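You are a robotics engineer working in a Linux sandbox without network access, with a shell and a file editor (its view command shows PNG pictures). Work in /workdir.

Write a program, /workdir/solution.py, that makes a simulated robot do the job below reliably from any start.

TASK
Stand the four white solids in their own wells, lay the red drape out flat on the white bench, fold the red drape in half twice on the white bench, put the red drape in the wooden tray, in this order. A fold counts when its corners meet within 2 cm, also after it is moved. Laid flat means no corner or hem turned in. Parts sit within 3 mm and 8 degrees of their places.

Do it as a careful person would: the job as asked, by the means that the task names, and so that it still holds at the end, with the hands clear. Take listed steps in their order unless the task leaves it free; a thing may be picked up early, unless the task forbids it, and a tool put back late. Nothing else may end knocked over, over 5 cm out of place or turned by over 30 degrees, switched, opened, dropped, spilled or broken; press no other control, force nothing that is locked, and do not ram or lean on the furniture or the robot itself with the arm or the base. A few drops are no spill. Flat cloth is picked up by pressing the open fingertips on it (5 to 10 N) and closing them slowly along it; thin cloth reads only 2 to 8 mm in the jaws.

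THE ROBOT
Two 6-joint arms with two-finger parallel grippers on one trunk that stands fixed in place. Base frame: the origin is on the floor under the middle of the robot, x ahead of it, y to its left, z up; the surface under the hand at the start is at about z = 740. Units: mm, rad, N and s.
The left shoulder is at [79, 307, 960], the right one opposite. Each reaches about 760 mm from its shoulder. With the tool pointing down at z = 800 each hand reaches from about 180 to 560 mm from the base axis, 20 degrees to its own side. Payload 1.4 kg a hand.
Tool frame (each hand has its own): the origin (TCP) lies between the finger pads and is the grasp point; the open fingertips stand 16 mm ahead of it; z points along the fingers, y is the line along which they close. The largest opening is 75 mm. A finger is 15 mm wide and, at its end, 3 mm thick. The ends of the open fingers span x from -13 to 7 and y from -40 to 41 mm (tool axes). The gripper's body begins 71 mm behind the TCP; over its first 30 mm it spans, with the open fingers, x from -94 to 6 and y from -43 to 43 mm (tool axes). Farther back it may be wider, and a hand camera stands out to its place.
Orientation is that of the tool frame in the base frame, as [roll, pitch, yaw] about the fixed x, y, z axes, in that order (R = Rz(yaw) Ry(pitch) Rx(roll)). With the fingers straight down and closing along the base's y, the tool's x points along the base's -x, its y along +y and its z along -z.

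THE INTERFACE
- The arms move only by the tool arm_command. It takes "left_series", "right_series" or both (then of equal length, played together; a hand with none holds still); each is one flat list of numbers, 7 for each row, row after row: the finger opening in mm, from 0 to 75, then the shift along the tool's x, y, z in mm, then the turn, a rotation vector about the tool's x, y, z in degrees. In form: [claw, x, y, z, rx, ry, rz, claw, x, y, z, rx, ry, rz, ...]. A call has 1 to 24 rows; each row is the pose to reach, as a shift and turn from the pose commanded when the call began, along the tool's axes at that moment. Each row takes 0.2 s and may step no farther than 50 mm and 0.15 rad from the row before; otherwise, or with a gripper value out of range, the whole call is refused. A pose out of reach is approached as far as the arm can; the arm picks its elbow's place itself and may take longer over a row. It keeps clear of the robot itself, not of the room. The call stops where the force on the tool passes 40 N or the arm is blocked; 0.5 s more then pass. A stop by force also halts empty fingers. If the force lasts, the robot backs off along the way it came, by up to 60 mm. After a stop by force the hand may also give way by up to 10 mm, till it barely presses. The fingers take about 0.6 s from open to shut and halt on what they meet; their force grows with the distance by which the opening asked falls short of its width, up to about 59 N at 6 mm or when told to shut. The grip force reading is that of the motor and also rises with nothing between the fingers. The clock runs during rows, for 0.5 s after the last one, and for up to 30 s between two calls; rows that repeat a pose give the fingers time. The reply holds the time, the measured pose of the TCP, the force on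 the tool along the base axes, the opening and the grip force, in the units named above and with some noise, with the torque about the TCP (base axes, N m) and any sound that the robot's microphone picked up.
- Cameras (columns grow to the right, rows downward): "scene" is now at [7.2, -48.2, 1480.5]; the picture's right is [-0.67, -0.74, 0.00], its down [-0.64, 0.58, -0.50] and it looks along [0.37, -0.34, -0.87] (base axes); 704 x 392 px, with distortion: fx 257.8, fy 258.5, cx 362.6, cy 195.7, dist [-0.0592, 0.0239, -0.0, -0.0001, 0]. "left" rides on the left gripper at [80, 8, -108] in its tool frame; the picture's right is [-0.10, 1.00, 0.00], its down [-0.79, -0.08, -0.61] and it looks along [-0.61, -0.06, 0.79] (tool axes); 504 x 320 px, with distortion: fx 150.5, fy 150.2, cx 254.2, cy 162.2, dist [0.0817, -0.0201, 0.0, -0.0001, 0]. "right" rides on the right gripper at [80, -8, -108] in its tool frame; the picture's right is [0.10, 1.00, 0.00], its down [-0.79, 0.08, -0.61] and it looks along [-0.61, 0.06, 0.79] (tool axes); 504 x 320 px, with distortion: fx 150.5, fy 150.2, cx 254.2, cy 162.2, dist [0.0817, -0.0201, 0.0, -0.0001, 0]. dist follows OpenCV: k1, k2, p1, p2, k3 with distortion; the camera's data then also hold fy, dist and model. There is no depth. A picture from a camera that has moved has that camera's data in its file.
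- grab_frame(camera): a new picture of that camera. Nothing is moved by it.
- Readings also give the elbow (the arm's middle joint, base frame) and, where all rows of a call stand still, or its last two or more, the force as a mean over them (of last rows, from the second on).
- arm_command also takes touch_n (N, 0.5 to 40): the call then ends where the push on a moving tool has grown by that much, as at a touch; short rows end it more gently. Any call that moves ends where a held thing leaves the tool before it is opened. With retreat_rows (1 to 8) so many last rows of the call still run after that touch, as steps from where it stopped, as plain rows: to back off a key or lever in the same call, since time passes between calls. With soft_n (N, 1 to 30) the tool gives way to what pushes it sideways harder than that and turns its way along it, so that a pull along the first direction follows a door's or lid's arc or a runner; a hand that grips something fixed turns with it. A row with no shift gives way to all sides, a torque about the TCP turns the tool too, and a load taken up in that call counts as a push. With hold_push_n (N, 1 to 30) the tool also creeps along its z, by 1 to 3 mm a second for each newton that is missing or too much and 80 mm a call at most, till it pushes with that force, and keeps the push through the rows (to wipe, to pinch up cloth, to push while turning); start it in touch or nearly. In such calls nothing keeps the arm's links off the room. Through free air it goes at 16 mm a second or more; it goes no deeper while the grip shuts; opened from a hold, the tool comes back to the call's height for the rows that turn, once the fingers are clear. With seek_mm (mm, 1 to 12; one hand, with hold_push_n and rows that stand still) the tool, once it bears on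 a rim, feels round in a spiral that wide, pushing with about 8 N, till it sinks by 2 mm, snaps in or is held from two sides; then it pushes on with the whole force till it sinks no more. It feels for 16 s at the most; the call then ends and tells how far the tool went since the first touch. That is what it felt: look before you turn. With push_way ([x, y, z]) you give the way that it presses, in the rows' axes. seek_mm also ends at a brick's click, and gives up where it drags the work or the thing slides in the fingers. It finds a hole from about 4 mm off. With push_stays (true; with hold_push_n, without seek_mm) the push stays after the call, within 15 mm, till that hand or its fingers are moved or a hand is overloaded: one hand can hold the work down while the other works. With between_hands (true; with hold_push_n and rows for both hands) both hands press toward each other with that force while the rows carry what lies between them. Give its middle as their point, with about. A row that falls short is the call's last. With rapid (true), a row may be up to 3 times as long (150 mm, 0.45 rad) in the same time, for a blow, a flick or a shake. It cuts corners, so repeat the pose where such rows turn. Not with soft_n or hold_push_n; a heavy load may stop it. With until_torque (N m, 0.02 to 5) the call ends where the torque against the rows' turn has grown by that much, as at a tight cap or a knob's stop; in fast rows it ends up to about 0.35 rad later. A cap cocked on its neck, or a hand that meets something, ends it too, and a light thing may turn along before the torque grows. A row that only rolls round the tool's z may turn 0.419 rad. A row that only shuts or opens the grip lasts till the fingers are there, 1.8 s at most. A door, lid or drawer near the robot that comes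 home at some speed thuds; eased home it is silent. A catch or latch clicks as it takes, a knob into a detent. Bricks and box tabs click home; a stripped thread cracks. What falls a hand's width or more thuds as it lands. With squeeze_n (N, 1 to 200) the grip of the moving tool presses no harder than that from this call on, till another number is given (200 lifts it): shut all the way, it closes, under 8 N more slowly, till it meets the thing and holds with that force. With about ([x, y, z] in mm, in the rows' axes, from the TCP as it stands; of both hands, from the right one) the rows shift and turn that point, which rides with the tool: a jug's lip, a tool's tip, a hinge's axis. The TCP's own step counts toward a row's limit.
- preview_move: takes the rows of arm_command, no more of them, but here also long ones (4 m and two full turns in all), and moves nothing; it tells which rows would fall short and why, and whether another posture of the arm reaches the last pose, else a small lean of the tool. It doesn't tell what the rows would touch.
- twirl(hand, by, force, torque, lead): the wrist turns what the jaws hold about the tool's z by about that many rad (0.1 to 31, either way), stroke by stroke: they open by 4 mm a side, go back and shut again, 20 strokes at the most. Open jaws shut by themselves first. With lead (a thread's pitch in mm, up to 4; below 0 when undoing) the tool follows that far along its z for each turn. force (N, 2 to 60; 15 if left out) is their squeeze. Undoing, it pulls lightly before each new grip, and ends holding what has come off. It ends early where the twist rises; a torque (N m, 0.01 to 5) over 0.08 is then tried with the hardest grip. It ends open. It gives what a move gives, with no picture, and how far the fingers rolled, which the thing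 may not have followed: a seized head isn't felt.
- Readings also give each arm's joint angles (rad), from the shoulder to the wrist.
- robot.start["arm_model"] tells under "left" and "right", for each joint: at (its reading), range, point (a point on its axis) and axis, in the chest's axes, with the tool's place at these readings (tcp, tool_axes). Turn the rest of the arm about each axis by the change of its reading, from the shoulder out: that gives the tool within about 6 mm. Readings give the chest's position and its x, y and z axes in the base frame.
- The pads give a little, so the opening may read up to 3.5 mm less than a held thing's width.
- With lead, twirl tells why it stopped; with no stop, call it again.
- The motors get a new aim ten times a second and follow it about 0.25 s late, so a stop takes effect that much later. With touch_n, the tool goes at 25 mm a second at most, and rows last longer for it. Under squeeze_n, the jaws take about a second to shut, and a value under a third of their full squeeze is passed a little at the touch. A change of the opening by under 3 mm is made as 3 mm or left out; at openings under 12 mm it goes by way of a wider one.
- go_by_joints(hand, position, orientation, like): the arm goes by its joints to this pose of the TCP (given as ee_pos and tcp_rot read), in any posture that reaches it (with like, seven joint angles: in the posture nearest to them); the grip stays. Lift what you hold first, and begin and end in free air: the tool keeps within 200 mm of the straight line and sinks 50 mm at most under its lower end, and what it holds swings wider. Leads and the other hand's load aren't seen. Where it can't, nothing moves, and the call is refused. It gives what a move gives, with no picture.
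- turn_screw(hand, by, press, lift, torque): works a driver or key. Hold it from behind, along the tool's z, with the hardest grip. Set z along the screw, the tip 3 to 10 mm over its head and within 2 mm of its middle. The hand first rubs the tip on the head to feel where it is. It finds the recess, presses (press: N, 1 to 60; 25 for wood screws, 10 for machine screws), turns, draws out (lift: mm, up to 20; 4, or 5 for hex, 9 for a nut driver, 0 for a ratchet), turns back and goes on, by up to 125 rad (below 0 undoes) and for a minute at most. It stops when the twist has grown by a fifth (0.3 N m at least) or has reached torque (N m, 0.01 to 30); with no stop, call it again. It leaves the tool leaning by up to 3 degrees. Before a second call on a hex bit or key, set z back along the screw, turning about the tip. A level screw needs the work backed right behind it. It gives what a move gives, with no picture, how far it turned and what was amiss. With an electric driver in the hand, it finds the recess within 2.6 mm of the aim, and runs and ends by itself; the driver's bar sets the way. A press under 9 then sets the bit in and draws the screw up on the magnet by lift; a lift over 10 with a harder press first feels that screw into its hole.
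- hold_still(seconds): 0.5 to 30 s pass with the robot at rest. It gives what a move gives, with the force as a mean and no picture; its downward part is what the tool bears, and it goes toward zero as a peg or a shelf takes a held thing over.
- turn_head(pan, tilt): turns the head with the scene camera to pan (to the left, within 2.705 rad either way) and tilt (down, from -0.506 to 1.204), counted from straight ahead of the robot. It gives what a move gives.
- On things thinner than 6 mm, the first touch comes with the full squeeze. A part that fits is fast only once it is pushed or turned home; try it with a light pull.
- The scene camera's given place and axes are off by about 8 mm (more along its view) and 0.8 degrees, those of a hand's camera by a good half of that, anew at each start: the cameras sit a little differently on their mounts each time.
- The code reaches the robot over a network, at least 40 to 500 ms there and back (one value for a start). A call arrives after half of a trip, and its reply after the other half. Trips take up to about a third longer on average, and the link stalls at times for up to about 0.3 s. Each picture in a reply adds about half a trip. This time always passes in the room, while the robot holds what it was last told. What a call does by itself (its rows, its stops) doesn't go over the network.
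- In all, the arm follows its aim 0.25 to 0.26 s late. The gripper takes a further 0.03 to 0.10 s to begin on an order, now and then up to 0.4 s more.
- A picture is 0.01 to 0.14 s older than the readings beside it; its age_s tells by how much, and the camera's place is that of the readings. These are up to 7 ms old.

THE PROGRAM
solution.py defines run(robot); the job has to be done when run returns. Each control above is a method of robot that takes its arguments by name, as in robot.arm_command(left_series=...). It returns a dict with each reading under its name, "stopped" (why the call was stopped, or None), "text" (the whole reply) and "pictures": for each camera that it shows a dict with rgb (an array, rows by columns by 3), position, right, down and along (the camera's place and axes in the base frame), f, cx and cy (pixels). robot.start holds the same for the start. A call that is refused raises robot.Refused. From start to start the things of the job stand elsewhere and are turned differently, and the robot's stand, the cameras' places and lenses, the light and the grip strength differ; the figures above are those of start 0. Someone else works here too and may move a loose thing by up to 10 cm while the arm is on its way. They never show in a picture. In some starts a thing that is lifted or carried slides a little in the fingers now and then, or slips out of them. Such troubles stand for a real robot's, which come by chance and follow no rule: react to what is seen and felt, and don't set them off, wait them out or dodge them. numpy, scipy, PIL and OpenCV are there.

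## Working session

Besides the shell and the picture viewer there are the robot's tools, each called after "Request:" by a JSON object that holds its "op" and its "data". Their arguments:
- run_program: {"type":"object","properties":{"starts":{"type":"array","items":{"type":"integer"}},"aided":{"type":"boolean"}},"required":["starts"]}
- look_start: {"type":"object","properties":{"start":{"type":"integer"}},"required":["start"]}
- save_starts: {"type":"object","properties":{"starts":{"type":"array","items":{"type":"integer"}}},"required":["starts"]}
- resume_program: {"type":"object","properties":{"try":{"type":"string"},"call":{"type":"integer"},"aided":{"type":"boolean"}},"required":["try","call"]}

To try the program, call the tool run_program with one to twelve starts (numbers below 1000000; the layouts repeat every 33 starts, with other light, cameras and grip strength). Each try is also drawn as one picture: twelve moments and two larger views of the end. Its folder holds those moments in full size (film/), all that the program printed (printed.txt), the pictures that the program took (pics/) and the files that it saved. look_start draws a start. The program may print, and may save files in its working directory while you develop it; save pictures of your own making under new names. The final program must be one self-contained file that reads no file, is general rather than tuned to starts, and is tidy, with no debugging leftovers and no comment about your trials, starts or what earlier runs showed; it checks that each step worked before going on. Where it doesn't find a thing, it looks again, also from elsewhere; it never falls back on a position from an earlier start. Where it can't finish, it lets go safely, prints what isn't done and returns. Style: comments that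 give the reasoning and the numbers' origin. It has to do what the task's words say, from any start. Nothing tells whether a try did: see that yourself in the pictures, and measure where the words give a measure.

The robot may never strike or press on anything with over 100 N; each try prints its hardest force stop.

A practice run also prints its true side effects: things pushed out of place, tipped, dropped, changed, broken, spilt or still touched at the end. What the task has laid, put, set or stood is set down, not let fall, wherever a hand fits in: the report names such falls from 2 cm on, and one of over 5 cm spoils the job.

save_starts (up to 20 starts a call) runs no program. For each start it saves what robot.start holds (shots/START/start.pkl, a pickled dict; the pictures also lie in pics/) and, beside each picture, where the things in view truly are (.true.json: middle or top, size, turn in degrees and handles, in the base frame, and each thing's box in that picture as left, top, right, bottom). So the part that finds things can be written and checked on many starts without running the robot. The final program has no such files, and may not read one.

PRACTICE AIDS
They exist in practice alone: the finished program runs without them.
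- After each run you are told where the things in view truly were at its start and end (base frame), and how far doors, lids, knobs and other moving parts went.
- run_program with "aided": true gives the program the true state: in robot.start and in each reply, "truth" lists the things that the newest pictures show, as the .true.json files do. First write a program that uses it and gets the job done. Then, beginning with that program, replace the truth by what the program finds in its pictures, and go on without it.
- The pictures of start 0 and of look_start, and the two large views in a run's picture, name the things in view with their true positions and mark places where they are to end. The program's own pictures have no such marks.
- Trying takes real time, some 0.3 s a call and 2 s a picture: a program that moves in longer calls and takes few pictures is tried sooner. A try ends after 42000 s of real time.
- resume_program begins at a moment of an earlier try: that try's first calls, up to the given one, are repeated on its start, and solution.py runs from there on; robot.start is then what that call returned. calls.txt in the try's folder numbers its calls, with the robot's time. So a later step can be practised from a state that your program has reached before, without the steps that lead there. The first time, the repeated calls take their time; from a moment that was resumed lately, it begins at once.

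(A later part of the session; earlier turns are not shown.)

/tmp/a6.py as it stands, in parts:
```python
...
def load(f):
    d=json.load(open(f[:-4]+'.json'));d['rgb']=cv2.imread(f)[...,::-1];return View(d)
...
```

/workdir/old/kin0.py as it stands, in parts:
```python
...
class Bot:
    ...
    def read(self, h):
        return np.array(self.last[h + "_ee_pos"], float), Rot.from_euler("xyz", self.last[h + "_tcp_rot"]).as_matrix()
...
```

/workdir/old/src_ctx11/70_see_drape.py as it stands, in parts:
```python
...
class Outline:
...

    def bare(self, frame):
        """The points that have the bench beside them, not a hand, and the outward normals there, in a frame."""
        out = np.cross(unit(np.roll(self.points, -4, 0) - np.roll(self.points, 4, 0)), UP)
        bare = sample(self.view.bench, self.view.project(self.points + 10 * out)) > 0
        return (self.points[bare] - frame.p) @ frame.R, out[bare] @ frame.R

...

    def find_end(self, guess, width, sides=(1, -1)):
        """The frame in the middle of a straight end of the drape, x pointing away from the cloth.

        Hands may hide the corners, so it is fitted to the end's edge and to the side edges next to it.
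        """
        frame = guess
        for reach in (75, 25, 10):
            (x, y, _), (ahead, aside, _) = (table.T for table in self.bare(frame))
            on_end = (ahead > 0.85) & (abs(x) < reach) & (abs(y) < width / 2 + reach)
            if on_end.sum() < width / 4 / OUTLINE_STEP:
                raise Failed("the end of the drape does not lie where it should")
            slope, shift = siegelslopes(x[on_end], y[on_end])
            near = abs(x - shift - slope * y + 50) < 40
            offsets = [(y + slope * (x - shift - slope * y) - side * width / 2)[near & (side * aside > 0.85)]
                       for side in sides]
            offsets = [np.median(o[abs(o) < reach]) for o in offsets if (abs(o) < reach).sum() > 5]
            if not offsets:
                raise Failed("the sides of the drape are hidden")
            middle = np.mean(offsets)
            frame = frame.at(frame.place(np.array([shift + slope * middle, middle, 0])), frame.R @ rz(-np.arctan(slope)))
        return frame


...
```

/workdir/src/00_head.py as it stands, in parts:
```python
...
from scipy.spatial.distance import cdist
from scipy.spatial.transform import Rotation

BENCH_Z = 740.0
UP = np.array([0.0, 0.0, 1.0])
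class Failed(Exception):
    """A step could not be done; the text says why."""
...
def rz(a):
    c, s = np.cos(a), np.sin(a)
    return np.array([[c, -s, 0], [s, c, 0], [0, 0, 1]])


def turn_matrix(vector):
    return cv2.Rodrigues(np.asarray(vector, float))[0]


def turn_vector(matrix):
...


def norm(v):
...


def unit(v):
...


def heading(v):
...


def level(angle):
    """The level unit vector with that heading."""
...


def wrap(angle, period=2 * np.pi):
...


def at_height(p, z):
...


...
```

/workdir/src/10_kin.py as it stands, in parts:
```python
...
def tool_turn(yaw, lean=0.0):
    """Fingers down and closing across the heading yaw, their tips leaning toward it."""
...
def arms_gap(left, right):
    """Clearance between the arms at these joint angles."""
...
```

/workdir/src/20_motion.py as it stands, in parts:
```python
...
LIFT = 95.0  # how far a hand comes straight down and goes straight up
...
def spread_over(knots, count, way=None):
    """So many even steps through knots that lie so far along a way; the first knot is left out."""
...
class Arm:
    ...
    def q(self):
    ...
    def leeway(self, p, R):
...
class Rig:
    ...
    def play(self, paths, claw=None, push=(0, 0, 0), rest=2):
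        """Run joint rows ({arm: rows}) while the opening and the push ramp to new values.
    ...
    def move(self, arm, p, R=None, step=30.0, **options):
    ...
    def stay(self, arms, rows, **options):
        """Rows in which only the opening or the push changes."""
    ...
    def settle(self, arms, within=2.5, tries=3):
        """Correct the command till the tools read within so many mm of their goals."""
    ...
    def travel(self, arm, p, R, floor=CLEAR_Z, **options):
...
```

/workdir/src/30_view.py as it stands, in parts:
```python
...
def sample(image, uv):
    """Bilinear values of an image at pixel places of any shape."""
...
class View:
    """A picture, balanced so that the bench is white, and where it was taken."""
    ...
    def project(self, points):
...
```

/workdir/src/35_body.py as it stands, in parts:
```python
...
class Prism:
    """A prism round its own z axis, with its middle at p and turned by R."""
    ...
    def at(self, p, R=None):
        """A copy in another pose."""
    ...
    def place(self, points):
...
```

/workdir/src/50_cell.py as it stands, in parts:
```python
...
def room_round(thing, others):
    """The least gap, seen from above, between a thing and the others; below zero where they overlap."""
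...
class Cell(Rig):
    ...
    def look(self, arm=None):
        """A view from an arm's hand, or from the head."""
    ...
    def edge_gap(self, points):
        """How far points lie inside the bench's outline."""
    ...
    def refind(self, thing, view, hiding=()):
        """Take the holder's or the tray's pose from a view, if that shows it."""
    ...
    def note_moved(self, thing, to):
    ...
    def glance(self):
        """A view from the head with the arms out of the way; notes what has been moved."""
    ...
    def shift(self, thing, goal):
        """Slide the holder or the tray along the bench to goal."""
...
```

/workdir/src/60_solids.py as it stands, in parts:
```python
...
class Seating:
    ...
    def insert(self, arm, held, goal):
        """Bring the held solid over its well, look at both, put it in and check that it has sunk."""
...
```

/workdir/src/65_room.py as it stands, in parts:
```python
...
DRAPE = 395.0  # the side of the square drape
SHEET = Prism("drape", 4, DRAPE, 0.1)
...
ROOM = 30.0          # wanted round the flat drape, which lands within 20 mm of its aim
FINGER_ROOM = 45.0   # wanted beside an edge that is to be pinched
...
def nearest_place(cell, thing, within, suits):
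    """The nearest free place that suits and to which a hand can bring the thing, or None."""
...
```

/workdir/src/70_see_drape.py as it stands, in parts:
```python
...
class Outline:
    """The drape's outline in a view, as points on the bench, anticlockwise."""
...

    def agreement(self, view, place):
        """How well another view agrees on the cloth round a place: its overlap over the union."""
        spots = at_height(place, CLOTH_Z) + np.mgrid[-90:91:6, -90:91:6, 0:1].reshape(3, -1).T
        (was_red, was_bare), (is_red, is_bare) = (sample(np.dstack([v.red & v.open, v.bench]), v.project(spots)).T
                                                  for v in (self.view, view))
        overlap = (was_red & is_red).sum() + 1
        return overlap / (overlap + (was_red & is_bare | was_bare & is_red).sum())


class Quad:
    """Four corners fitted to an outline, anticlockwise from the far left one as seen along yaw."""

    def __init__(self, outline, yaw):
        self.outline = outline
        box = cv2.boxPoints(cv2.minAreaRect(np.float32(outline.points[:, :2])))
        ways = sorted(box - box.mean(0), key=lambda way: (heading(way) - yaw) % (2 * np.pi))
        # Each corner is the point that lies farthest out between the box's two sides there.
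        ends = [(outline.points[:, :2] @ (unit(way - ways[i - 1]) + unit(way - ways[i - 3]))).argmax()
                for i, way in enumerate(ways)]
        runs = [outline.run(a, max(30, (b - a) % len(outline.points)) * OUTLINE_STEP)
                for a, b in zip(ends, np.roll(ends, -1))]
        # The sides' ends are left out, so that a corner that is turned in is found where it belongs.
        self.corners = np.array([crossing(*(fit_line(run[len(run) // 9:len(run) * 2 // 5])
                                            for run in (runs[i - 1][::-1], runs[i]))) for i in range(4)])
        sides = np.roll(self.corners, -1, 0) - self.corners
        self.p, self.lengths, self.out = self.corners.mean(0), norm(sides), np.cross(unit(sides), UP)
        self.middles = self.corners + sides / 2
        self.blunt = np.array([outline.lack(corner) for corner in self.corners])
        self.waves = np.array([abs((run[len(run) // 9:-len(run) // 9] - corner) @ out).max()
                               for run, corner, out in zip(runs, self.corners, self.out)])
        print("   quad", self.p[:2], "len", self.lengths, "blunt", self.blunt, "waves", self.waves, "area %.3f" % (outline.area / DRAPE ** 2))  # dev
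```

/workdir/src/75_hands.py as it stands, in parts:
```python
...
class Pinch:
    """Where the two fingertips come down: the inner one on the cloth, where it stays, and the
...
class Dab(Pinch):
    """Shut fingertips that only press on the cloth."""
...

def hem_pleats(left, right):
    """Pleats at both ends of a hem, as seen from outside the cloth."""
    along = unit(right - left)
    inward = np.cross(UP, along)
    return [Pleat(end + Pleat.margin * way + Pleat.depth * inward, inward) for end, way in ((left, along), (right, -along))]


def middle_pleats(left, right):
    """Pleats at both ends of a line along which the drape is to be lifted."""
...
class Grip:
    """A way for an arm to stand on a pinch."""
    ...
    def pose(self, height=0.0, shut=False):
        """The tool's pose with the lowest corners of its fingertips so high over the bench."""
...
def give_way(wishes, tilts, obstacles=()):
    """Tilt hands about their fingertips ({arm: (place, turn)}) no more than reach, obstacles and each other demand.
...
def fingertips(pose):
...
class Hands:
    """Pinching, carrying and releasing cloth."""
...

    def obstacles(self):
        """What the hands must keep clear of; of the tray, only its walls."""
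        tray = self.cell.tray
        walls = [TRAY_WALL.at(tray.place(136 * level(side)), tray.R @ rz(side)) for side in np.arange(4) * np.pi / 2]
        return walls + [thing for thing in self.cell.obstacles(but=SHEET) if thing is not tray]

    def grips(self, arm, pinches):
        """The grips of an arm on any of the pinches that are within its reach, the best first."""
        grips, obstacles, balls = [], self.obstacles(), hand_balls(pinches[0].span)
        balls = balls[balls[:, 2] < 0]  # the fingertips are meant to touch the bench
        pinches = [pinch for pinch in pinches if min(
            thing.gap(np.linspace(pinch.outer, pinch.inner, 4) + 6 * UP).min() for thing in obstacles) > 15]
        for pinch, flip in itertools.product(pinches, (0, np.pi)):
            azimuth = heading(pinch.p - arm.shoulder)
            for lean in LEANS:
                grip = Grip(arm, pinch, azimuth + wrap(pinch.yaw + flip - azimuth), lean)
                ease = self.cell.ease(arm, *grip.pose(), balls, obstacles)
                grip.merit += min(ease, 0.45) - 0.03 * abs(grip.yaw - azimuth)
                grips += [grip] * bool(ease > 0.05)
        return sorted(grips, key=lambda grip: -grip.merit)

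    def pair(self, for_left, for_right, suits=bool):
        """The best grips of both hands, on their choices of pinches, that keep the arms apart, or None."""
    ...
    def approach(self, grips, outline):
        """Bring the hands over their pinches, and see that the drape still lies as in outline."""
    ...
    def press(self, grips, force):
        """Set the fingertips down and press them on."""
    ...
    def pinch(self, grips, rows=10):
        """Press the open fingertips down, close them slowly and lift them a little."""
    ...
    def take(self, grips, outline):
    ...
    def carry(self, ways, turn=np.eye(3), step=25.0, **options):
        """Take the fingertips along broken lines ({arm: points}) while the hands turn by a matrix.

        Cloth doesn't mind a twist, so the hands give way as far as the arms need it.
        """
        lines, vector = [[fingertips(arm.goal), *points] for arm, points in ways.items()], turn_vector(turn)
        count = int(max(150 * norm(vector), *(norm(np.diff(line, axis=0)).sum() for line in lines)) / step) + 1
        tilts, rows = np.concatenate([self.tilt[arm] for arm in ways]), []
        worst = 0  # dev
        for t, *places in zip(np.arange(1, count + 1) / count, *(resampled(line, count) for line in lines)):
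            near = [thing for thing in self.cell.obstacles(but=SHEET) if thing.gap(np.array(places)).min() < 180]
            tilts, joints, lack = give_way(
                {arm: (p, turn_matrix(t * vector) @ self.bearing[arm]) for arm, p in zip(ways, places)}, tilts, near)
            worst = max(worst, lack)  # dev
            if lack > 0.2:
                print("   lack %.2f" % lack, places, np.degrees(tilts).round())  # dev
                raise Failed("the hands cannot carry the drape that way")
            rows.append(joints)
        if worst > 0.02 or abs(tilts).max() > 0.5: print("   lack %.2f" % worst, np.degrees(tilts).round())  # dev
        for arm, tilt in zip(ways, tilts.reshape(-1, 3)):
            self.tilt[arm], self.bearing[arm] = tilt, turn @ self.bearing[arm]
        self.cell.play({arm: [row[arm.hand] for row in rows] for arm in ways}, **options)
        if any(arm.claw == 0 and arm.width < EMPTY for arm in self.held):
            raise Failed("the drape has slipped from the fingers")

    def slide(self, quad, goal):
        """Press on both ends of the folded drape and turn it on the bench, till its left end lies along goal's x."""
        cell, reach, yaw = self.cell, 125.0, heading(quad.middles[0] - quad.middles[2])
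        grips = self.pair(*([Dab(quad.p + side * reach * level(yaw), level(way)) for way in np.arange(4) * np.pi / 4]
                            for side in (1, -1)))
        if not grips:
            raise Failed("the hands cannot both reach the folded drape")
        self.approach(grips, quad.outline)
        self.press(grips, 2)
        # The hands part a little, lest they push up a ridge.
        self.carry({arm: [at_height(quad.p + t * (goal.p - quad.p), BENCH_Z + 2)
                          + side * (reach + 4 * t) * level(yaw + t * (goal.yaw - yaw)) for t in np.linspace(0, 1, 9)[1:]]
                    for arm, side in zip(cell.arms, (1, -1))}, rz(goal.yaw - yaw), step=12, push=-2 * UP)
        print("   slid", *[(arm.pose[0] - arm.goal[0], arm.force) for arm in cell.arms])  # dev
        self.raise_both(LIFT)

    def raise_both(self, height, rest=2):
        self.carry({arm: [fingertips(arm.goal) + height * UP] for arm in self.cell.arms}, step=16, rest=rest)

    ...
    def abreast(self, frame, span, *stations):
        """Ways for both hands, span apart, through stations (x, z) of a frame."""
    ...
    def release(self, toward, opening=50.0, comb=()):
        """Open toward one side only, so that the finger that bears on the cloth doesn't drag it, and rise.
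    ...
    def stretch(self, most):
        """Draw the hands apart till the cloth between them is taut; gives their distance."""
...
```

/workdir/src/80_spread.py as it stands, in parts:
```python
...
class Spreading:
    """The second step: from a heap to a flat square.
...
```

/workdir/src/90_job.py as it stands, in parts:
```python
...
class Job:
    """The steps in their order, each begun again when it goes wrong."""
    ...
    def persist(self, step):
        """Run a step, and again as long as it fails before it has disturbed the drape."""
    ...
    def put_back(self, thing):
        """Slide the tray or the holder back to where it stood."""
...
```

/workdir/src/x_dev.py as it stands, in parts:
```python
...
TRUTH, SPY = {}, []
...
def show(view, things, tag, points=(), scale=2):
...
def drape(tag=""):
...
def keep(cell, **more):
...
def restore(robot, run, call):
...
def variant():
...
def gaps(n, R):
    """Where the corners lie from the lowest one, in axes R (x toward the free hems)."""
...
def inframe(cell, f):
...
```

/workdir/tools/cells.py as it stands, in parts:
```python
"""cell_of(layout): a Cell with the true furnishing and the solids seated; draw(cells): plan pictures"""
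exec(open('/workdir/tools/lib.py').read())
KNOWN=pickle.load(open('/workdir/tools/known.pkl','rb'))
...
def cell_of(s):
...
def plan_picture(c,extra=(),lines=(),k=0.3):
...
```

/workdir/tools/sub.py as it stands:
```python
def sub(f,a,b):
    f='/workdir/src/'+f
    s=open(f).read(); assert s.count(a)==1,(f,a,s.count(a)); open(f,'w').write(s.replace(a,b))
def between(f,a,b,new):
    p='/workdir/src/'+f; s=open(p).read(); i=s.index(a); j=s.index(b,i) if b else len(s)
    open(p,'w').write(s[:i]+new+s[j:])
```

```bash
cd /workdir && python3 - <<'E'
import sys; sys.path.insert(0,'tools')
from sub import *
f='75_hands.py'
sub(f,'''        """Take the fingertips along broken lines ({arm: points}) while the hands turn by a matrix.

        Cloth doesn't mind a twist, so the hands give way as far as the arms need it.
        """
        lines, vector = [[fingertips(arm.goal), *points] for arm, points in ways.items()], turn_vector(turn)
        count = int(max(150 * norm(vector), *(norm(np.diff(line, axis=0)).sum() for line in lines)) / step) + 1
''','''        """Take the fingertips along broken lines ({arm: points}) while the hands turn by a matrix, or by one each.

        Cloth doesn't mind a twist, so the hands give way as far as the arms need it.
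        """
        lines = [[fingertips(arm.goal), *points] for arm, points in ways.items()]
        vectors = {arm: turn_vector(turn[arm] if isinstance(turn, dict) else turn) for arm in ways}
        count = int(max(*150 * norm(list(vectors.values())),
                        *(norm(np.diff(line, axis=0)).sum() for line in lines)) / step) + 1
''')
sub(f,'''            tilts, joints, lack = give_way(
                {arm: (p, turn_matrix(t * vector) @ self.bearing[arm]) for arm, p in zip(ways, places)}, tilts, near)
''','''            tilts, joints, lack = give_way({arm: (p, turn_matrix(t * vectors[arm]) @ self.bearing[arm])
                                            for arm, p in zip(ways, places)}, tilts, near)
''')
sub(f,"tilt, turn @ self.bearing[arm]","tilt, turn_matrix(vectors[arm]) @ self.bearing[arm]")
between(f,'    def slide(self, quad, goal):','    def raise_both(','''    def slide_plan(self, start, end, turn):
        """The best grips at both ends of a slide, during which the hand turns, or None."""
        plans = []
        for arm, way in itertools.product(self.cell.arms, np.arange(4) * np.pi / 4):
            ends = [self.grips(arm, [Spread(p + Spread.span / 2 * level(yaw), level(yaw))])
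                    for p, yaw in ((start, way), (end, way + turn))]
            plans += [(a.merit + b.merit, a, b) for a, b in itertools.product(*ends) if abs(b.yaw - a.yaw - turn) < 1]
        return max(plans, key=first)[1:] if plans else None

    def slide(self, outline, start, end):
        """Press two spread fingertips on the folded drape and take it along the bench from one grip to another."""
        self.approach([start], outline)
        self.press([start], 4)
        count = int(max(norm(end.pinch.p - start.pinch.p) / 12, abs(end.yaw - start.yaw) / 0.08)) + 2
        knots = spread_over([(grip.yaw, grip.lean, *grip.pinch.p) for grip in (start, end)], count)
        rows = [Grip(start.arm, Dab(p, level(yaw + np.pi / 2)), yaw, lean).q for yaw, lean, *p in knots]
        self.cell.play({start.arm: rows}, push=-3 * UP)
        print("   slid", start.arm.pose[0] - start.arm.goal[0], start.arm.force, np.degrees(turn_vector(start.arm.pose[1] @ start.arm.goal[1].T)))  # dev
        self.cell.move(start.arm, start.arm.goal[0] + LIFT * UP, step=12, rest=0)

''')
sub(f,'''def hem_pleats(''','''class Spread(Dab):
    """Open fingertips that only press on the cloth."""

    span = 74.0


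def hem_pleats(''')
f='70_see_drape.py'
old=open('old/src_ctx11/70_see_drape.py').read()
part=old[old.index('    def bare('):old.index('    def agreement(')]+old[old.index('    def find_end('):old.index('class Quad')]
sub(f,'''

class Quad:''','\n'+part+'class Quad:')
sub(f,'def find_end(self, guess, width, sides=(1, -1)):','def find_end(self, guess, width):')
sub(f,'for side in sides]','for side in (1, -1)]')
sub('00_head.py','from scipy.spatial.transform import Rotation\n','from scipy.spatial.transform import Rotation\nfrom scipy.stats import siegelslopes\n')
E
cat > src/85_fold.py <<'E'
# --------------------------------------------------------- folding the drape

HALF = DRAPE / 2
FOLD_HANG = HALF - 22  # how much of each half hangs from a pleat in the middle
END_BITE = 32.0        # from the end of the once folded drape to the inner finger
FLAP = 22.0            # how much of that comes to stand between the fingers
INSETS = 20.0, 35.0    # from the free hems to the leading hand, and from the first fold to the other one
TILTS = 58.0, 20.0
STRIP = Prism("drape", 4, HALF, 0.1, length=DRAPE)


def crowding(cell, sheet):
    """A cost for the room that a sheet lacks."""
    corners = sheet.place(sheet.corners)
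    lacks = [ROOM - room_round(sheet, [cell.holder]), ROOM / 2 - room_round(sheet, [cell.board]),
             FINGER_ROOM + 10 - room_round(sheet, [cell.tray]), ROOM - cell.edge_gap(corners).min()]
    return np.square(np.maximum(lacks, 0) / 8).sum()


def tilted(toward, degrees):
    """The turn that takes the top of an upright hand that way."""
    return turn_matrix(np.radians(degrees) * np.cross(UP, toward))


class Folding:
    """The third step: two folds."""

    def __init__(self, hands, site):
        self.cell, self.hands, self.site = hands.cell, hands, site

    def quad(self):
        return Quad(Outline(self.cell.glance()), self.site.yaw)

    def strip_place(self):
        """Where the once folded drape is to lie: with one end before the robot, where both hands get at it."""
        strips = [STRIP.at([x, self.site.p[1] + y, BENCH_Z], rz(np.radians(yaw))) for x, y, yaw in itertools.product(
            range(400, 451, 10), range(-150, 151, 10), range(-15, 16, 5))]
        return min(strips, key=lambda strip: crowding(self.cell, strip) + np.square([
            (strip.p[0] - 405) / 30, (abs(strip.p[1]) - 160) / 70, (strip.yaw - 0.09 * np.sign(strip.p[1])) / 0.15]).sum())

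    def first(self):
        """Pleat the middle line and lift it. The halves fall together, and are drawn onto the bench as one."""
        cell, hands, quad, goal = self.cell, self.hands, self.quad(), self.strip_place()
        grips = hands.pair(*zip(middle_pleats(*quad.middles[::2])))
        if not grips:
            raise Failed("the middle of the drape is out of reach")
        f = goal.at(at_height(quad.p, BENCH_Z), rz(heading(grips[0].pinch.way))); inframe(cell, f)  # dev
        hands.take(grips, quad.outline)
        show(cell.look(), [], "got"); inframe(cell, f)  # dev
        span = norm(fingertips(cell.left.goal) - fingertips(cell.right.goal))
        hands.raise_both(120, rest=0)
        hands.carry(hands.abreast(goal, span, (150, FOLD_HANG + 28)), rz(goal.yaw - heading(grips[0].pinch.way)), step=20)
        span = hands.stretch(span + 30)
        cell.stay(cell.arms, 3)
        inframe(cell, goal)  # dev
        # The descent begins shallow, so that a corner that hangs ahead is brushed back, not run over.
        hands.carry(hands.abreast(goal, span, (138, FOLD_HANG + 8), (55, FOLD_HANG - 22), (-55, 42), (-82, 20)),
                    tilted(-goal.R[:, 0], 45), step=16)
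        hands.release(-goal.R[:, 0], 24, np.outer((-20, -45), goal.R[:, 0]) + 12 * UP)
        quad = self.quad()
        show(quad.outline.view, [], "once"); drape("once"); inframe(cell, goal); gaps(1, goal.R); keep(cell, site=(self.site.p, self.site.R))  # dev

    def in_turn(self, arms, pinches):
        """Two hands can't stand upright so near each other: the grip to take first, the turn that makes room, the other."""
        plans, inward = [], pinches[0].way
        choices = [self.hands.grips(arm, [pinch]) for arm, pinch in zip(arms, pinches)]
        for order, lean in itertools.product((1, -1), (0, -0.35, 0.35)):
            for early in choices[::order][0][:1]:
                turn = turn_matrix(lean * inward) @ tilted(order * inward, 55)
                _, joints, lack = give_way({early.arm: (early.pinch.inner + 25 * UP, turn @ early.R)}, np.zeros(3),
                                           [self.cell.tray])
                for late in choices[::order][1]:
                    gap = min(arms_gap(**joints, **{late.arm.hand: late.arm.joints(*late.pose(z))}) for z in (0, 45, LIFT))
                    merit = min(gap, 20) / 20 + late.merit - abs(lean) / 2 - 5 * lack + 0.15 * order
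                    plans += [(merit, early, turn, late)] * bool(gap > 0)
        if not plans:
            raise Failed("the hands cannot both reach the end of the folded drape")
        return max(plans, key=first)[1:]

    def second(self):
        """Take the end that both hands reach, draw the rest after it, and turn it over onto the other end."""
        cell, hands, quad = self.cell, self.hands, self.quad()
        # Each end by its free corner and the one on the first fold; the hand on the side to which they go leads.
        side = 1 if quad.p[1] > 0 else -1
        (held, lower), arms = (quad.corners[[3, 2]], quad.corners[[0, 1]])[::side], cell.arms[::side]
        along, inward = unit(held[1] - held[0]), -quad.out[1 + side]
        pinches = [Pinch(p + END_BITE * inward, inward) for p in held + np.outer(INSETS, along) * [[1], [-1]]]
        early, turn, late = self.in_turn(arms, pinches)
        f = STRIP.at(at_height(held[0], BENCH_Z), np.array([inward, along, UP]).T); inframe(cell, f); print("   first", early.arm.hand, np.degrees([early.lean, late.lean]), np.degrees(turn_vector(turn)))  # dev
        hands.take([early], quad.outline)
        hands.carry({early.arm: [early.pinch.inner + 25 * UP]}, turn, step=16)
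        cell.travel(late.arm, *late.pose(LIFT), claw=Pinch.span, rest=0)
        inframe(cell, f)  # dev
        hands.pinch([late])
        inframe(cell, f); print("   landed", *[(hands.landed[a] - f.p) @ f.R for a in arms])  # dev
        # The farther out the other end lies, the more it has to come; lifting alone draws it by 55 mm.
        draw = max(0.0, side * lower[:, 1].mean() - 215)
        turns = {grip.arm: tilted(inward, TILTS[arms.index(grip.arm)]) @ grip.R @ hands.bearing[grip.arm].T
                 for grip in (early, late)}
        hands.carry({arm: [hands.landed[arm] + ahead * inward + z * UP for ahead, z in (
            (10 - draw / 5, 55), (55 - draw, 110), (150 - draw, 125))] for arm in arms}, turns, step=16)
        outline, width = Outline(cell.look()), norm(lower[1] - lower[0])
        end = outline.find_end(STRIP.at(at_height(lower.mean(0) - draw * inward, BENCH_Z), rz(heading(inward))), width)
        f = STRIP.at(end.place(np.array([0, -side * width / 2, 0])), end.R * [1, side, 1]); show(outline.view, [], "drawn", [f.p]); inframe(cell, f); print("   draw %.0f turned %.1f" % (draw, np.degrees(wrap(end.yaw - heading(inward)))))  # dev

        def ways(*stations):
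            return {arm: [end.place(np.array([-FLAP - short, side * ((hands.landed[arm] - held[0]) @ along - width / 2), z]))
                          for short, z in stations] for arm in arms}

        hands.carry(ways((190, 140), (110, 135), (42, 65), (14, 26)), rz(end.yaw - heading(inward)), step=16)
        cell.settle(arms)
        hands.carry(ways((0, 20)), step=5)
        inframe(cell, f); print("   tilts", *[np.degrees(np.arcsin(-a.pose[1][:, 2] @ f.R[:, :2])) for a in arms])  # dev
        # Barely opened and drawn off forward, the fingers comb the edge flat.
        hands.release(UP + 0.6 * inward, 24, np.outer((20, 50), end.R[:, 0]) + 12 * UP)
        quad = self.quad()
        show(quad.outline.view, [], "twice"); drape("twice"); inframe(cell, f); gaps(2, f.R); keep(cell, site=(self.site.p, self.site.R), yaw=end.yaw)  # dev
        if abs(quad.lengths - 200).max() > 30:
            raise Failed("the corners of the second fold do not meet")
        return -end.R[:, 0]
E
cat > src/88_stow.py <<'E'
# --------------------------------------------------------- stowing the drape

EDGE_BITE = 34.0  # from the packet's edge to the inner finger
OVER_RIM = 65.0   # held so high, the drooping ends of the packet's edge clear the tray's 28 mm rim
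STOW_TILT = 40.0
PACKET = Prism("drape", 4, HALF, 0.1)  # its x axis points to the last fold


def spine_pinch(middle, out):
    """The pinch for the last fold, which alone wraps all four layers."""
    return Pinch(middle - EDGE_BITE * out, -out)


class Stowing:
    """The last step: the packet is drawn over the tray's rim by its last fold; hung up, it would collapse.

    It only keeps its shape if it is drawn straight, so it is first slid to face the tray.
    """

    def __init__(self, hands, spine):
        self.cell, self.hands, self.spine = hands.cell, hands, spine

    @staticmethod
    def entry(tray, way):
        """The tray's axis that is nearest to a way, and where the fingers end on it."""
        axis = level(heading(way) + wrap(tray.yaw - heading(way), np.pi / 2))
        return axis, at_height(tray.p + 72 * axis, BENCH_Z)

    def grip(self, pinch, tray):
        """The best grip with which a hand also gets to the far side of the tray, or None."""
        axis, end = self.entry(tray, -pinch.way)
        turn = wrap(heading(axis) - heading(-pinch.way))
        return max((grip for arm in self.cell.arms for grip in self.hands.grips(arm, [pinch], tray) if any(
            arm.leeway(end + 35 * UP, tool_turn(grip.yaw + turn, grip.lean + more)) > 0.06 for more in (0, 0.3, -0.3))),
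            key=lambda grip: grip.merit - norm(end - grip.arm.shoulder) / 2000, default=None)

    def berth(self, quad, tray):
        """The best place beside the tray from which to draw the packet in, or None."""
        def cost(packet):
            return (crowding(self.cell, packet, tray) + norm(packet.p - quad.p) / 150
                    + abs(wrap(packet.yaw - heading(quad.out[3]))) / 2 + abs((packet.p - tray.p) @ packet.R[:, 1]) / 40)

        packets = [PACKET.at(at_height(tray.p + R @ [-297, aside, 0], BENCH_Z), R)
                   for R in (rz(tray.yaw + k * np.pi / 2) for k in range(4)) for aside in (0, 25, -25, 50, -50)]
        for packet in sorted(packets, key=cost):
            way = [packet.at(packet.p + t * (quad.p - packet.p)) for t in (0.3, 0.6)]
            if (crowding(self.cell, packet, tray) < 6 and all(room_round(p, [tray, self.cell.holder]) > 20 for p in way)
                    and self.grip(spine_pinch(packet.place(HALF / 2 * level(0)), packet.R[:, 0]), tray)):
                return packet
        return None

    def line_up(self, quad):
        """Shift the tray, or else the packet, if they aren't yet placed for the pull; tells whether that was done."""
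        cell, view = self.cell, quad.outline.view
        goal = nearest_place(cell, cell.tray, 330, lambda tray: (
            sample(view.open, view.project(tray.place(0.9 * tray.corners))).all() and self.berth(quad, tray)))
        if not goal:
            raise Failed("no hand can draw the drape into the tray")
        if norm(goal.p - cell.tray.p) > 12:
            cell.shift(cell.tray, goal)
            return True
        berth = self.berth(quad, goal)
        turn, (ahead, aside, _) = wrap(berth.yaw - heading(quad.out[3])), (quad.p - berth.p) @ berth.R
        print("   berth", berth.p[:2], "turn %.0f ahead %.0f aside %.0f" % (np.degrees(turn), ahead, aside))  # dev
        if abs(turn) < 0.2 and -100 < ahead < 14 and abs(aside) < 35:
            return False
        plan = self.hands.slide_plan(quad.p, berth.p, turn)
        if not plan:
            raise Failed("no hand can turn the folded drape to the tray")
        self.hands.slide(quad.outline, *plan)
        self.spine = berth.R[:, 0]
        return True

    def pull(self, quad):
        cell, hands = self.cell, self.hands
        grip = self.grip(spine_pinch(quad.middles[3], quad.out[3]), cell.tray)
        if not grip:
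            raise Failed("no hand can draw the drape into the tray")
        hands.take([grip], quad.outline)
        cell.refind(cell.tray, cell.look())
        layers(quad.out[3])  # dev
        start, (axis, end) = grip.pinch.inner, self.entry(cell.tray, quad.out[3])
        turn, far = rz(heading(axis) - heading(quad.out[3])), (end - start) @ axis
        if far > 100:
            hands.carry({grip.arm: [start + 25 * axis + OVER_RIM * UP]}, tilted(axis, STOW_TILT) @ turn, step=12, rest=0)
            # The packet trails the hand, so that makes for the tray's axis early.
            hands.carry({grip.arm: [end - by * axis + OVER_RIM * UP for by in (far / 2, 45)]}, step=14, rest=0)
        layers(axis)  # dev
        hands.carry({grip.arm: [end + 20 * UP]}, step=12)
        cell.settle([grip.arm])
        layers(axis)  # dev
        hands.release(axis, 30, [15 * axis + 18 * UP])
        self.spine = axis

    def run(self):
        cell = self.cell
        for _ in range(8):
            quad = Quad(Outline(cell.glance()), heading(self.spine))
            beyond = abs((quad.outline.points - cell.tray.p) @ cell.tray.R)[:, :2].max(1)
            show(quad.outline.view, [cell.tray], "stow"); drape("stow"); layers(self.spine); print("   beyond %.0f" % beyond.max()); keep(cell, site=(SHEET.p, SHEET.R), yaw=heading(-self.spine))  # dev
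            if beyond.max() < 130:
                return
            if beyond.min() < 130 or not self.line_up(quad):
                self.pull(quad)
        raise Failed("the drape would not lie within the tray")
E
python3 - <<'E'
import sys; sys.path.insert(0,'/workdir/tools')
from sub import *
f='75_hands.py'
sub(f,'''    def obstacles(self):
        """What the hands must keep clear of; of the tray, only its walls."""
        tray = self.cell.tray
''','''    def obstacles(self, tray):
        """What the hands must keep clear of; of the tray, only its walls."""
''')
sub(f,"if thing is not tray]","if thing is not self.cell.tray]")
sub(f,"    def grips(self, arm, pinches):","    def grips(self, arm, pinches, tray=None):")
sub(f,"[], self.obstacles(), hand_balls","[], self.obstacles(tray or self.cell.tray), hand_balls")
f='85_fold.py'
sub(f,"def crowding(cell, sheet):","def crowding(cell, sheet, tray):")
sub(f,"room_round(sheet, [cell.tray])","room_round(sheet, [tray])")
sub(f,"crowding(self.cell, strip)","crowding(self.cell, strip, self.cell.tray)")
E
cat >> src/x_dev.py <<'E'
def layers(spine):
    if "red drape" in TRUTH:
        o = np.array(TRUTH["red drape"]["own_corners"], float) @ rz(heading(-spine))
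        print("GAPS3", *(o - o.mean(0)).round(), "worst %.0f" % cdist(o, o).max())
E
cat > src/x_job.py <<'E'


def main(robot):
    v = variant(); exec(v.get("x", ""), globals())
    c, more = restore(robot, v["run"], v["call"])
    job = Job.__new__(Job); job.cell = c; job.hands = Hands(c); job.spreading = Spreading(job.hands); job.spreading.site = SHEET.at(*more["site"])
    job.spreading.by_hem = more.get("by_hem", 0)
    if "site" in v: job.spreading.site.p[:2] = v["site"]
    f = Folding(job.hands, job.spreading.site); spine = -level(more.get("yaw", 0))
    if "s" in v["do"]: job.spreading.run()
    if "1" in v["do"]: job.persist(f.first)
    if "2" in v["do"]: spine = job.persist(f.second)
    if "t" in v["do"]: job.persist(Stowing(job.hands, spine).run)
    if "b" in v["do"]: job.put_back(c.tray); layers(level(0))
E
cat > tools/check_sites.py <<'E'
exec(open('/workdir/tools/cells.py').read())
import builtins
def print(*a): pass
SITES=pickle.load(open('/workdir/tools/sites.pkl','rb')); ims=[]
class Q:
    def __init__(s,sh): s.p=sh.p; s.corners=sh.place(sh.corners[:4]); sd=np.roll(s.corners,-1,0)-s.corners; s.out=np.cross(unit(sd),UP); s.middles=s.corners+sd/2
for s in map(int,sys.argv[1:]):
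    t=time.time(); c=cell_of(s); h=Hands(c); msg=[s]; extra=[]
    for a in c.arms: a.wall = c.bench.R[:, 0], c.bench.R[:, 0] @ c.bench.p + c.bench.across / 2
    try:
        site=SHEET.at(*SITES[s][:2]); home=c.tray.p.copy()
        for k,g in zip((c.holder,c.tray),SITES[s][2]): c.note_moved(k,k.at(*g))
        extra+=[(site,(0,0,255))]
        f=Folding(h,site); st=f.strip_place(); extra+=[(st,(0,160,0))]
        msg+=['strip',st.p[:2],round(np.degrees(st.yaw)),'%.1f'%crowding(c,st,c.tray)]
        quad=Q(st); side = 1 if quad.p[1] > 0 else -1
        (held, lower), arms = (quad.corners[[3, 2]], quad.corners[[0, 1]])[::side], c.arms[::side]
        along, inward = unit(held[1] - held[0]), -quad.out[1 + side]
        pinches = [Pinch(p + END_BITE * inward, inward) for p in held + np.outer(INSETS, along) * [[1], [-1]]]
        early,turn,late=f.in_turn(arms,pinches)
        _, joints, lack = give_way({early.arm: (early.pinch.inner + 25 * UP, turn @ early.R)}, np.zeros(3),[c.tray])
        gap = min(arms_gap(**joints, **{late.arm.hand: late.arm.joints(*late.pose(z))}) for z in (0, 45, LIFT))
        draw = max(0.0, side * lower[:, 1].mean() - 215)
        msg+=['lead' if early.arm is arms[0] else 'follow','gap %.0f'%gap,np.degrees([early.lean,late.lean]).round(),'draw %.0f'%draw]
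        pk=PACKET.at(lower.mean(0)-(draw+HALF/2)*inward,rz(heading(-inward))); extra+=[(pk,(200,0,200))]
        c.heap=Prism("drape",4,.85*HALF,65.,top=65.).at(at_height(pk.p,772),pk.R)
        S=Stowing(h,-inward); q=Q(pk); view=View(c.cameras[None],c.robot.start['pictures']['scene'])
        goal=nearest_place(c,c.tray,330,lambda tray: sample(view.open, view.project(tray.place(0.9 * tray.corners))).all() and S.berth(q,tray))
        if goal:
            b=S.berth(q,goal); turn=wrap(b.yaw-pk.yaw); msg+=['tray',(goal.p-c.tray.p)[:2].round()]; extra+=[(goal.at(goal.p),(0,200,200)),(b,(200,100,0))]
            old=c.tray.at(c.tray.p); c.note_moved(c.tray,goal); pl=h.slide_plan(q.p,b.p,turn); c.note_moved(c.tray,old)
            msg+=['slide',(b.p-q.p)[:2].round(),round(np.degrees(turn)),pl and pl[0].arm.hand]
        else: msg+=['NO STOW']
    except Failed as e: msg.append(e)
    ims.append(plan_picture(c,extra))
    builtins.print(*msg,'%.0fs'%(time.time()-t),flush=True)
ims+=[ims[0]*0]*(-len(ims)%3)
cv2.imwrite('/workdir/v/a%s.png'%sys.argv[1],np.vstack([np.hstack(ims[i:i+3]) for i in range(0,len(ims),3)]))
E
tools/b.sh x_dev.py x_job.py; (python3 tools/check_sites.py 0 4 7 12 16 20 24 30 5 > /tmp/a.txt 2>&1 &  python3 tools/check_sites.py 1 2 3 6 8 9 10 13 14 22 31 32 > /tmp/b.txt 2>&1; wait); cat /tmp/a.txt /tmp/b.txt | sed 's/\. / /g; s/\.\]/]/g; s/  */ /g'
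```

```text
3011 lines
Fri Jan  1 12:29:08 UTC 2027
0 strip [ 400 -170] -5 0.0 the hands cannot both reach the end of the folded drape 0s
4 strip [ 410 -210] -5 0.0 lead gap 23 [20 10] draw 192 tray [154 -44] slide [ -5 -204] 140 right 1s
7 strip [ 400 -190] -5 0.0 the hands cannot both reach the end of the folded drape 0s
12 strip [ 410 -210] -5 0.0 the hands cannot both reach the end of the folded drape 0s
16 strip [ 400 -220] -5 0.0 lead gap 24 [15 5] draw 202 tray [220 -66] slide [ 3 -204] 140 right 1s
20 strip [ 400 -180] -5 0.1 the hands cannot both reach the end of the folded drape 0s
24 strip [ 400 -220] -5 0.0 the hands cannot both reach the end of the folded drape 0s
30 strip [ 400 -250] -5 0.0 lead gap 24 [15 5] draw 232 tray [176 -22] slide [ 8 -212] 138 right 1s
5 strip [400 110] 5 0.0 the hands cannot both reach the end of the folded drape 0s
1 strip [400 190] 5 0.0 lead gap 23 [20 10] draw 172 tray [0 0] slide [-80 -31] -5 left 1s
2 strip [400 200] 5 0.1 lead gap 23 [20 10] draw 182 tray [0 0] slide [-44 -16] -5 left 1s
3 strip [410 150] 5 0.0 lead gap 17 [30 25] draw 132 tray [0 0] slide [ -60 -101] -7 left 1s
6 strip [400 120] 5 0.2 lead gap 7 [35 25] draw 102 tray [0 0] slide [ -25 -111] -5 left 1s
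8 strip [400 170] 0 1.7 lead gap 23 [20 10] draw 152 tray [0 0] slide [-74 -34] 0 left 1s
9 strip [400 110] 0 0.0 lead gap 6 [35 20] draw 92 tray [0 0] slide [ -24 -100] 0 left 1s
10 strip [410 160] 5 0.2 lead gap 17 [30 25] draw 142 tray [0 0] slide [-27 -58] -5 left 1s
13 strip [400 160] 5 0.0 lead gap 17 [30 25] draw 142 tray [ 0 -22] slide [ -89 -103] 4 left 1s
14 strip [400 110] 15 0.4 the hands cannot both reach the end of the folded drape 0s
22 strip [400 90] 15 4.6 the hands cannot both reach the end of the folded drape 0s
31 strip [400 100] 15 0.1 the hands cannot both reach the end of the folded drape 0s
32 strip [400 80] 5 0.2 the hands cannot both reach the end of the folded drape 0s
```

```bash
cd /workdir && cat > /tmp/t.py <<'E'
exec(open('/workdir/tools/check_sites.py').read().split('for s in map')[0])
for s in (0,12,5,22):
    c=cell_of(s); h=Hands(c)
    site=SHEET.at(*SITES[s][:2])
    for k,g in zip((c.holder,c.tray),SITES[s][2]): c.note_moved(k,k.at(*g))
    f=Folding(h,site); st=f.strip_place()
    quad=Q(st); side = 1 if quad.p[1] > 0 else -1
    (held, lower), arms = (quad.corners[[3, 2]], quad.corners[[0, 1]])[::side], c.arms[::side]
    along, inward = unit(held[1] - held[0]), -quad.out[1 + side]
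    pinches = [Pinch(p + END_BITE * inward, inward) for p in held + np.outer(INSETS, along) * [[1], [-1]]]
    choices = [h.grips(arm, [pinch]) for arm, pinch in zip(arms, pinches)]
    builtins.print(s,held[:,:2].round().tolist(),[[(round(np.degrees(g.yaw)),round(np.degrees(g.lean))) for g in ch] for ch in choices])
    for order in (1,-1):
      for tl in (55,35):
        row=[]
        for lean,tw in itertools.product((0,-.35,.35,.7),(0,.4,-.4)):
            early=choices[::order][0][0]
            turn = rz(tw*side)@turn_matrix(lean*side * inward) @ tilted(order * inward, tl)
            _, joints, lack = give_way({early.arm: (early.pinch.inner + 25 * UP, turn @ early.R)}, np.zeros(3),[c.tray])
            gap=max(min(arms_gap(**joints, **{late.arm.hand: late.arm.joints(*late.pose(z))}) for z in (0, 45, LIFT)) for late in choices[::order][1])
            row.append('%d%s'%(gap,'*'*int(lack>0.05)))
        builtins.print('  order',order,tl,*row)
E
python3 /tmp/t.py
```

```text
0 [[516.0, 18.0], [319.0, 35.0]] [[], [(-5, 0), (-5, -5), (-5, 5), (-5, -10), (-5, 10), (-5, -15), (-5, 15), (-5, 20), (-5, 25), (-5, 30)]]Traceback (most recent call last):
  File "/tmp/t.py", line 17, in <module>
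    early=choices[::order][0][0]
          ~~~~~~~~~~~~~~~~~~~^^^
IndexError: list index out of range
```

```bash
cd /workdir && sed -i 's/for s in (0,12,5,22)/for s in (5,22)/' /tmp/t.py && python3 /tmp/t.py
```

```text
5 [[516.0, -78.0], [319.0, -95.0]] [[(5, 40), (5, 45), (5, 35)], [(5, 0), (5, -5), (5, 5), (5, -10), (5, 10), (5, -15), (5, 15), (5, -20), (5, 20), (5, 25), (5, 30)]]
  order 1 55 -8 -20 48 -3 -20 41 -9 -19 35 -8 -23 26
  order 1 35 -20 -24 34 -14 -44 26 -20 -23 22 -14 -18 15
  order -1 55 -29 -40 -14 -23 -31 -21 -39 -53 -35 -50 -60 -43
  order -1 35 -59 -69 -23 -28 -61 -24 -55 -60 -56 -56 -61 -55
22 [[547.0, -75.0], [356.0, -126.0]] [[], [(15, 0), (15, -5), (15, 5), (15, -10), (15, 10), (15, -15), (15, 15), (15, 20), (15, 25), (15, 30), (15, 35)]]Traceback (most recent call last):
  File "/tmp/t.py", line 17, in <module>
    early=choices[::order][0][0]
          ~~~~~~~~~~~~~~~~~~~^^^
IndexError: list index out of range
```

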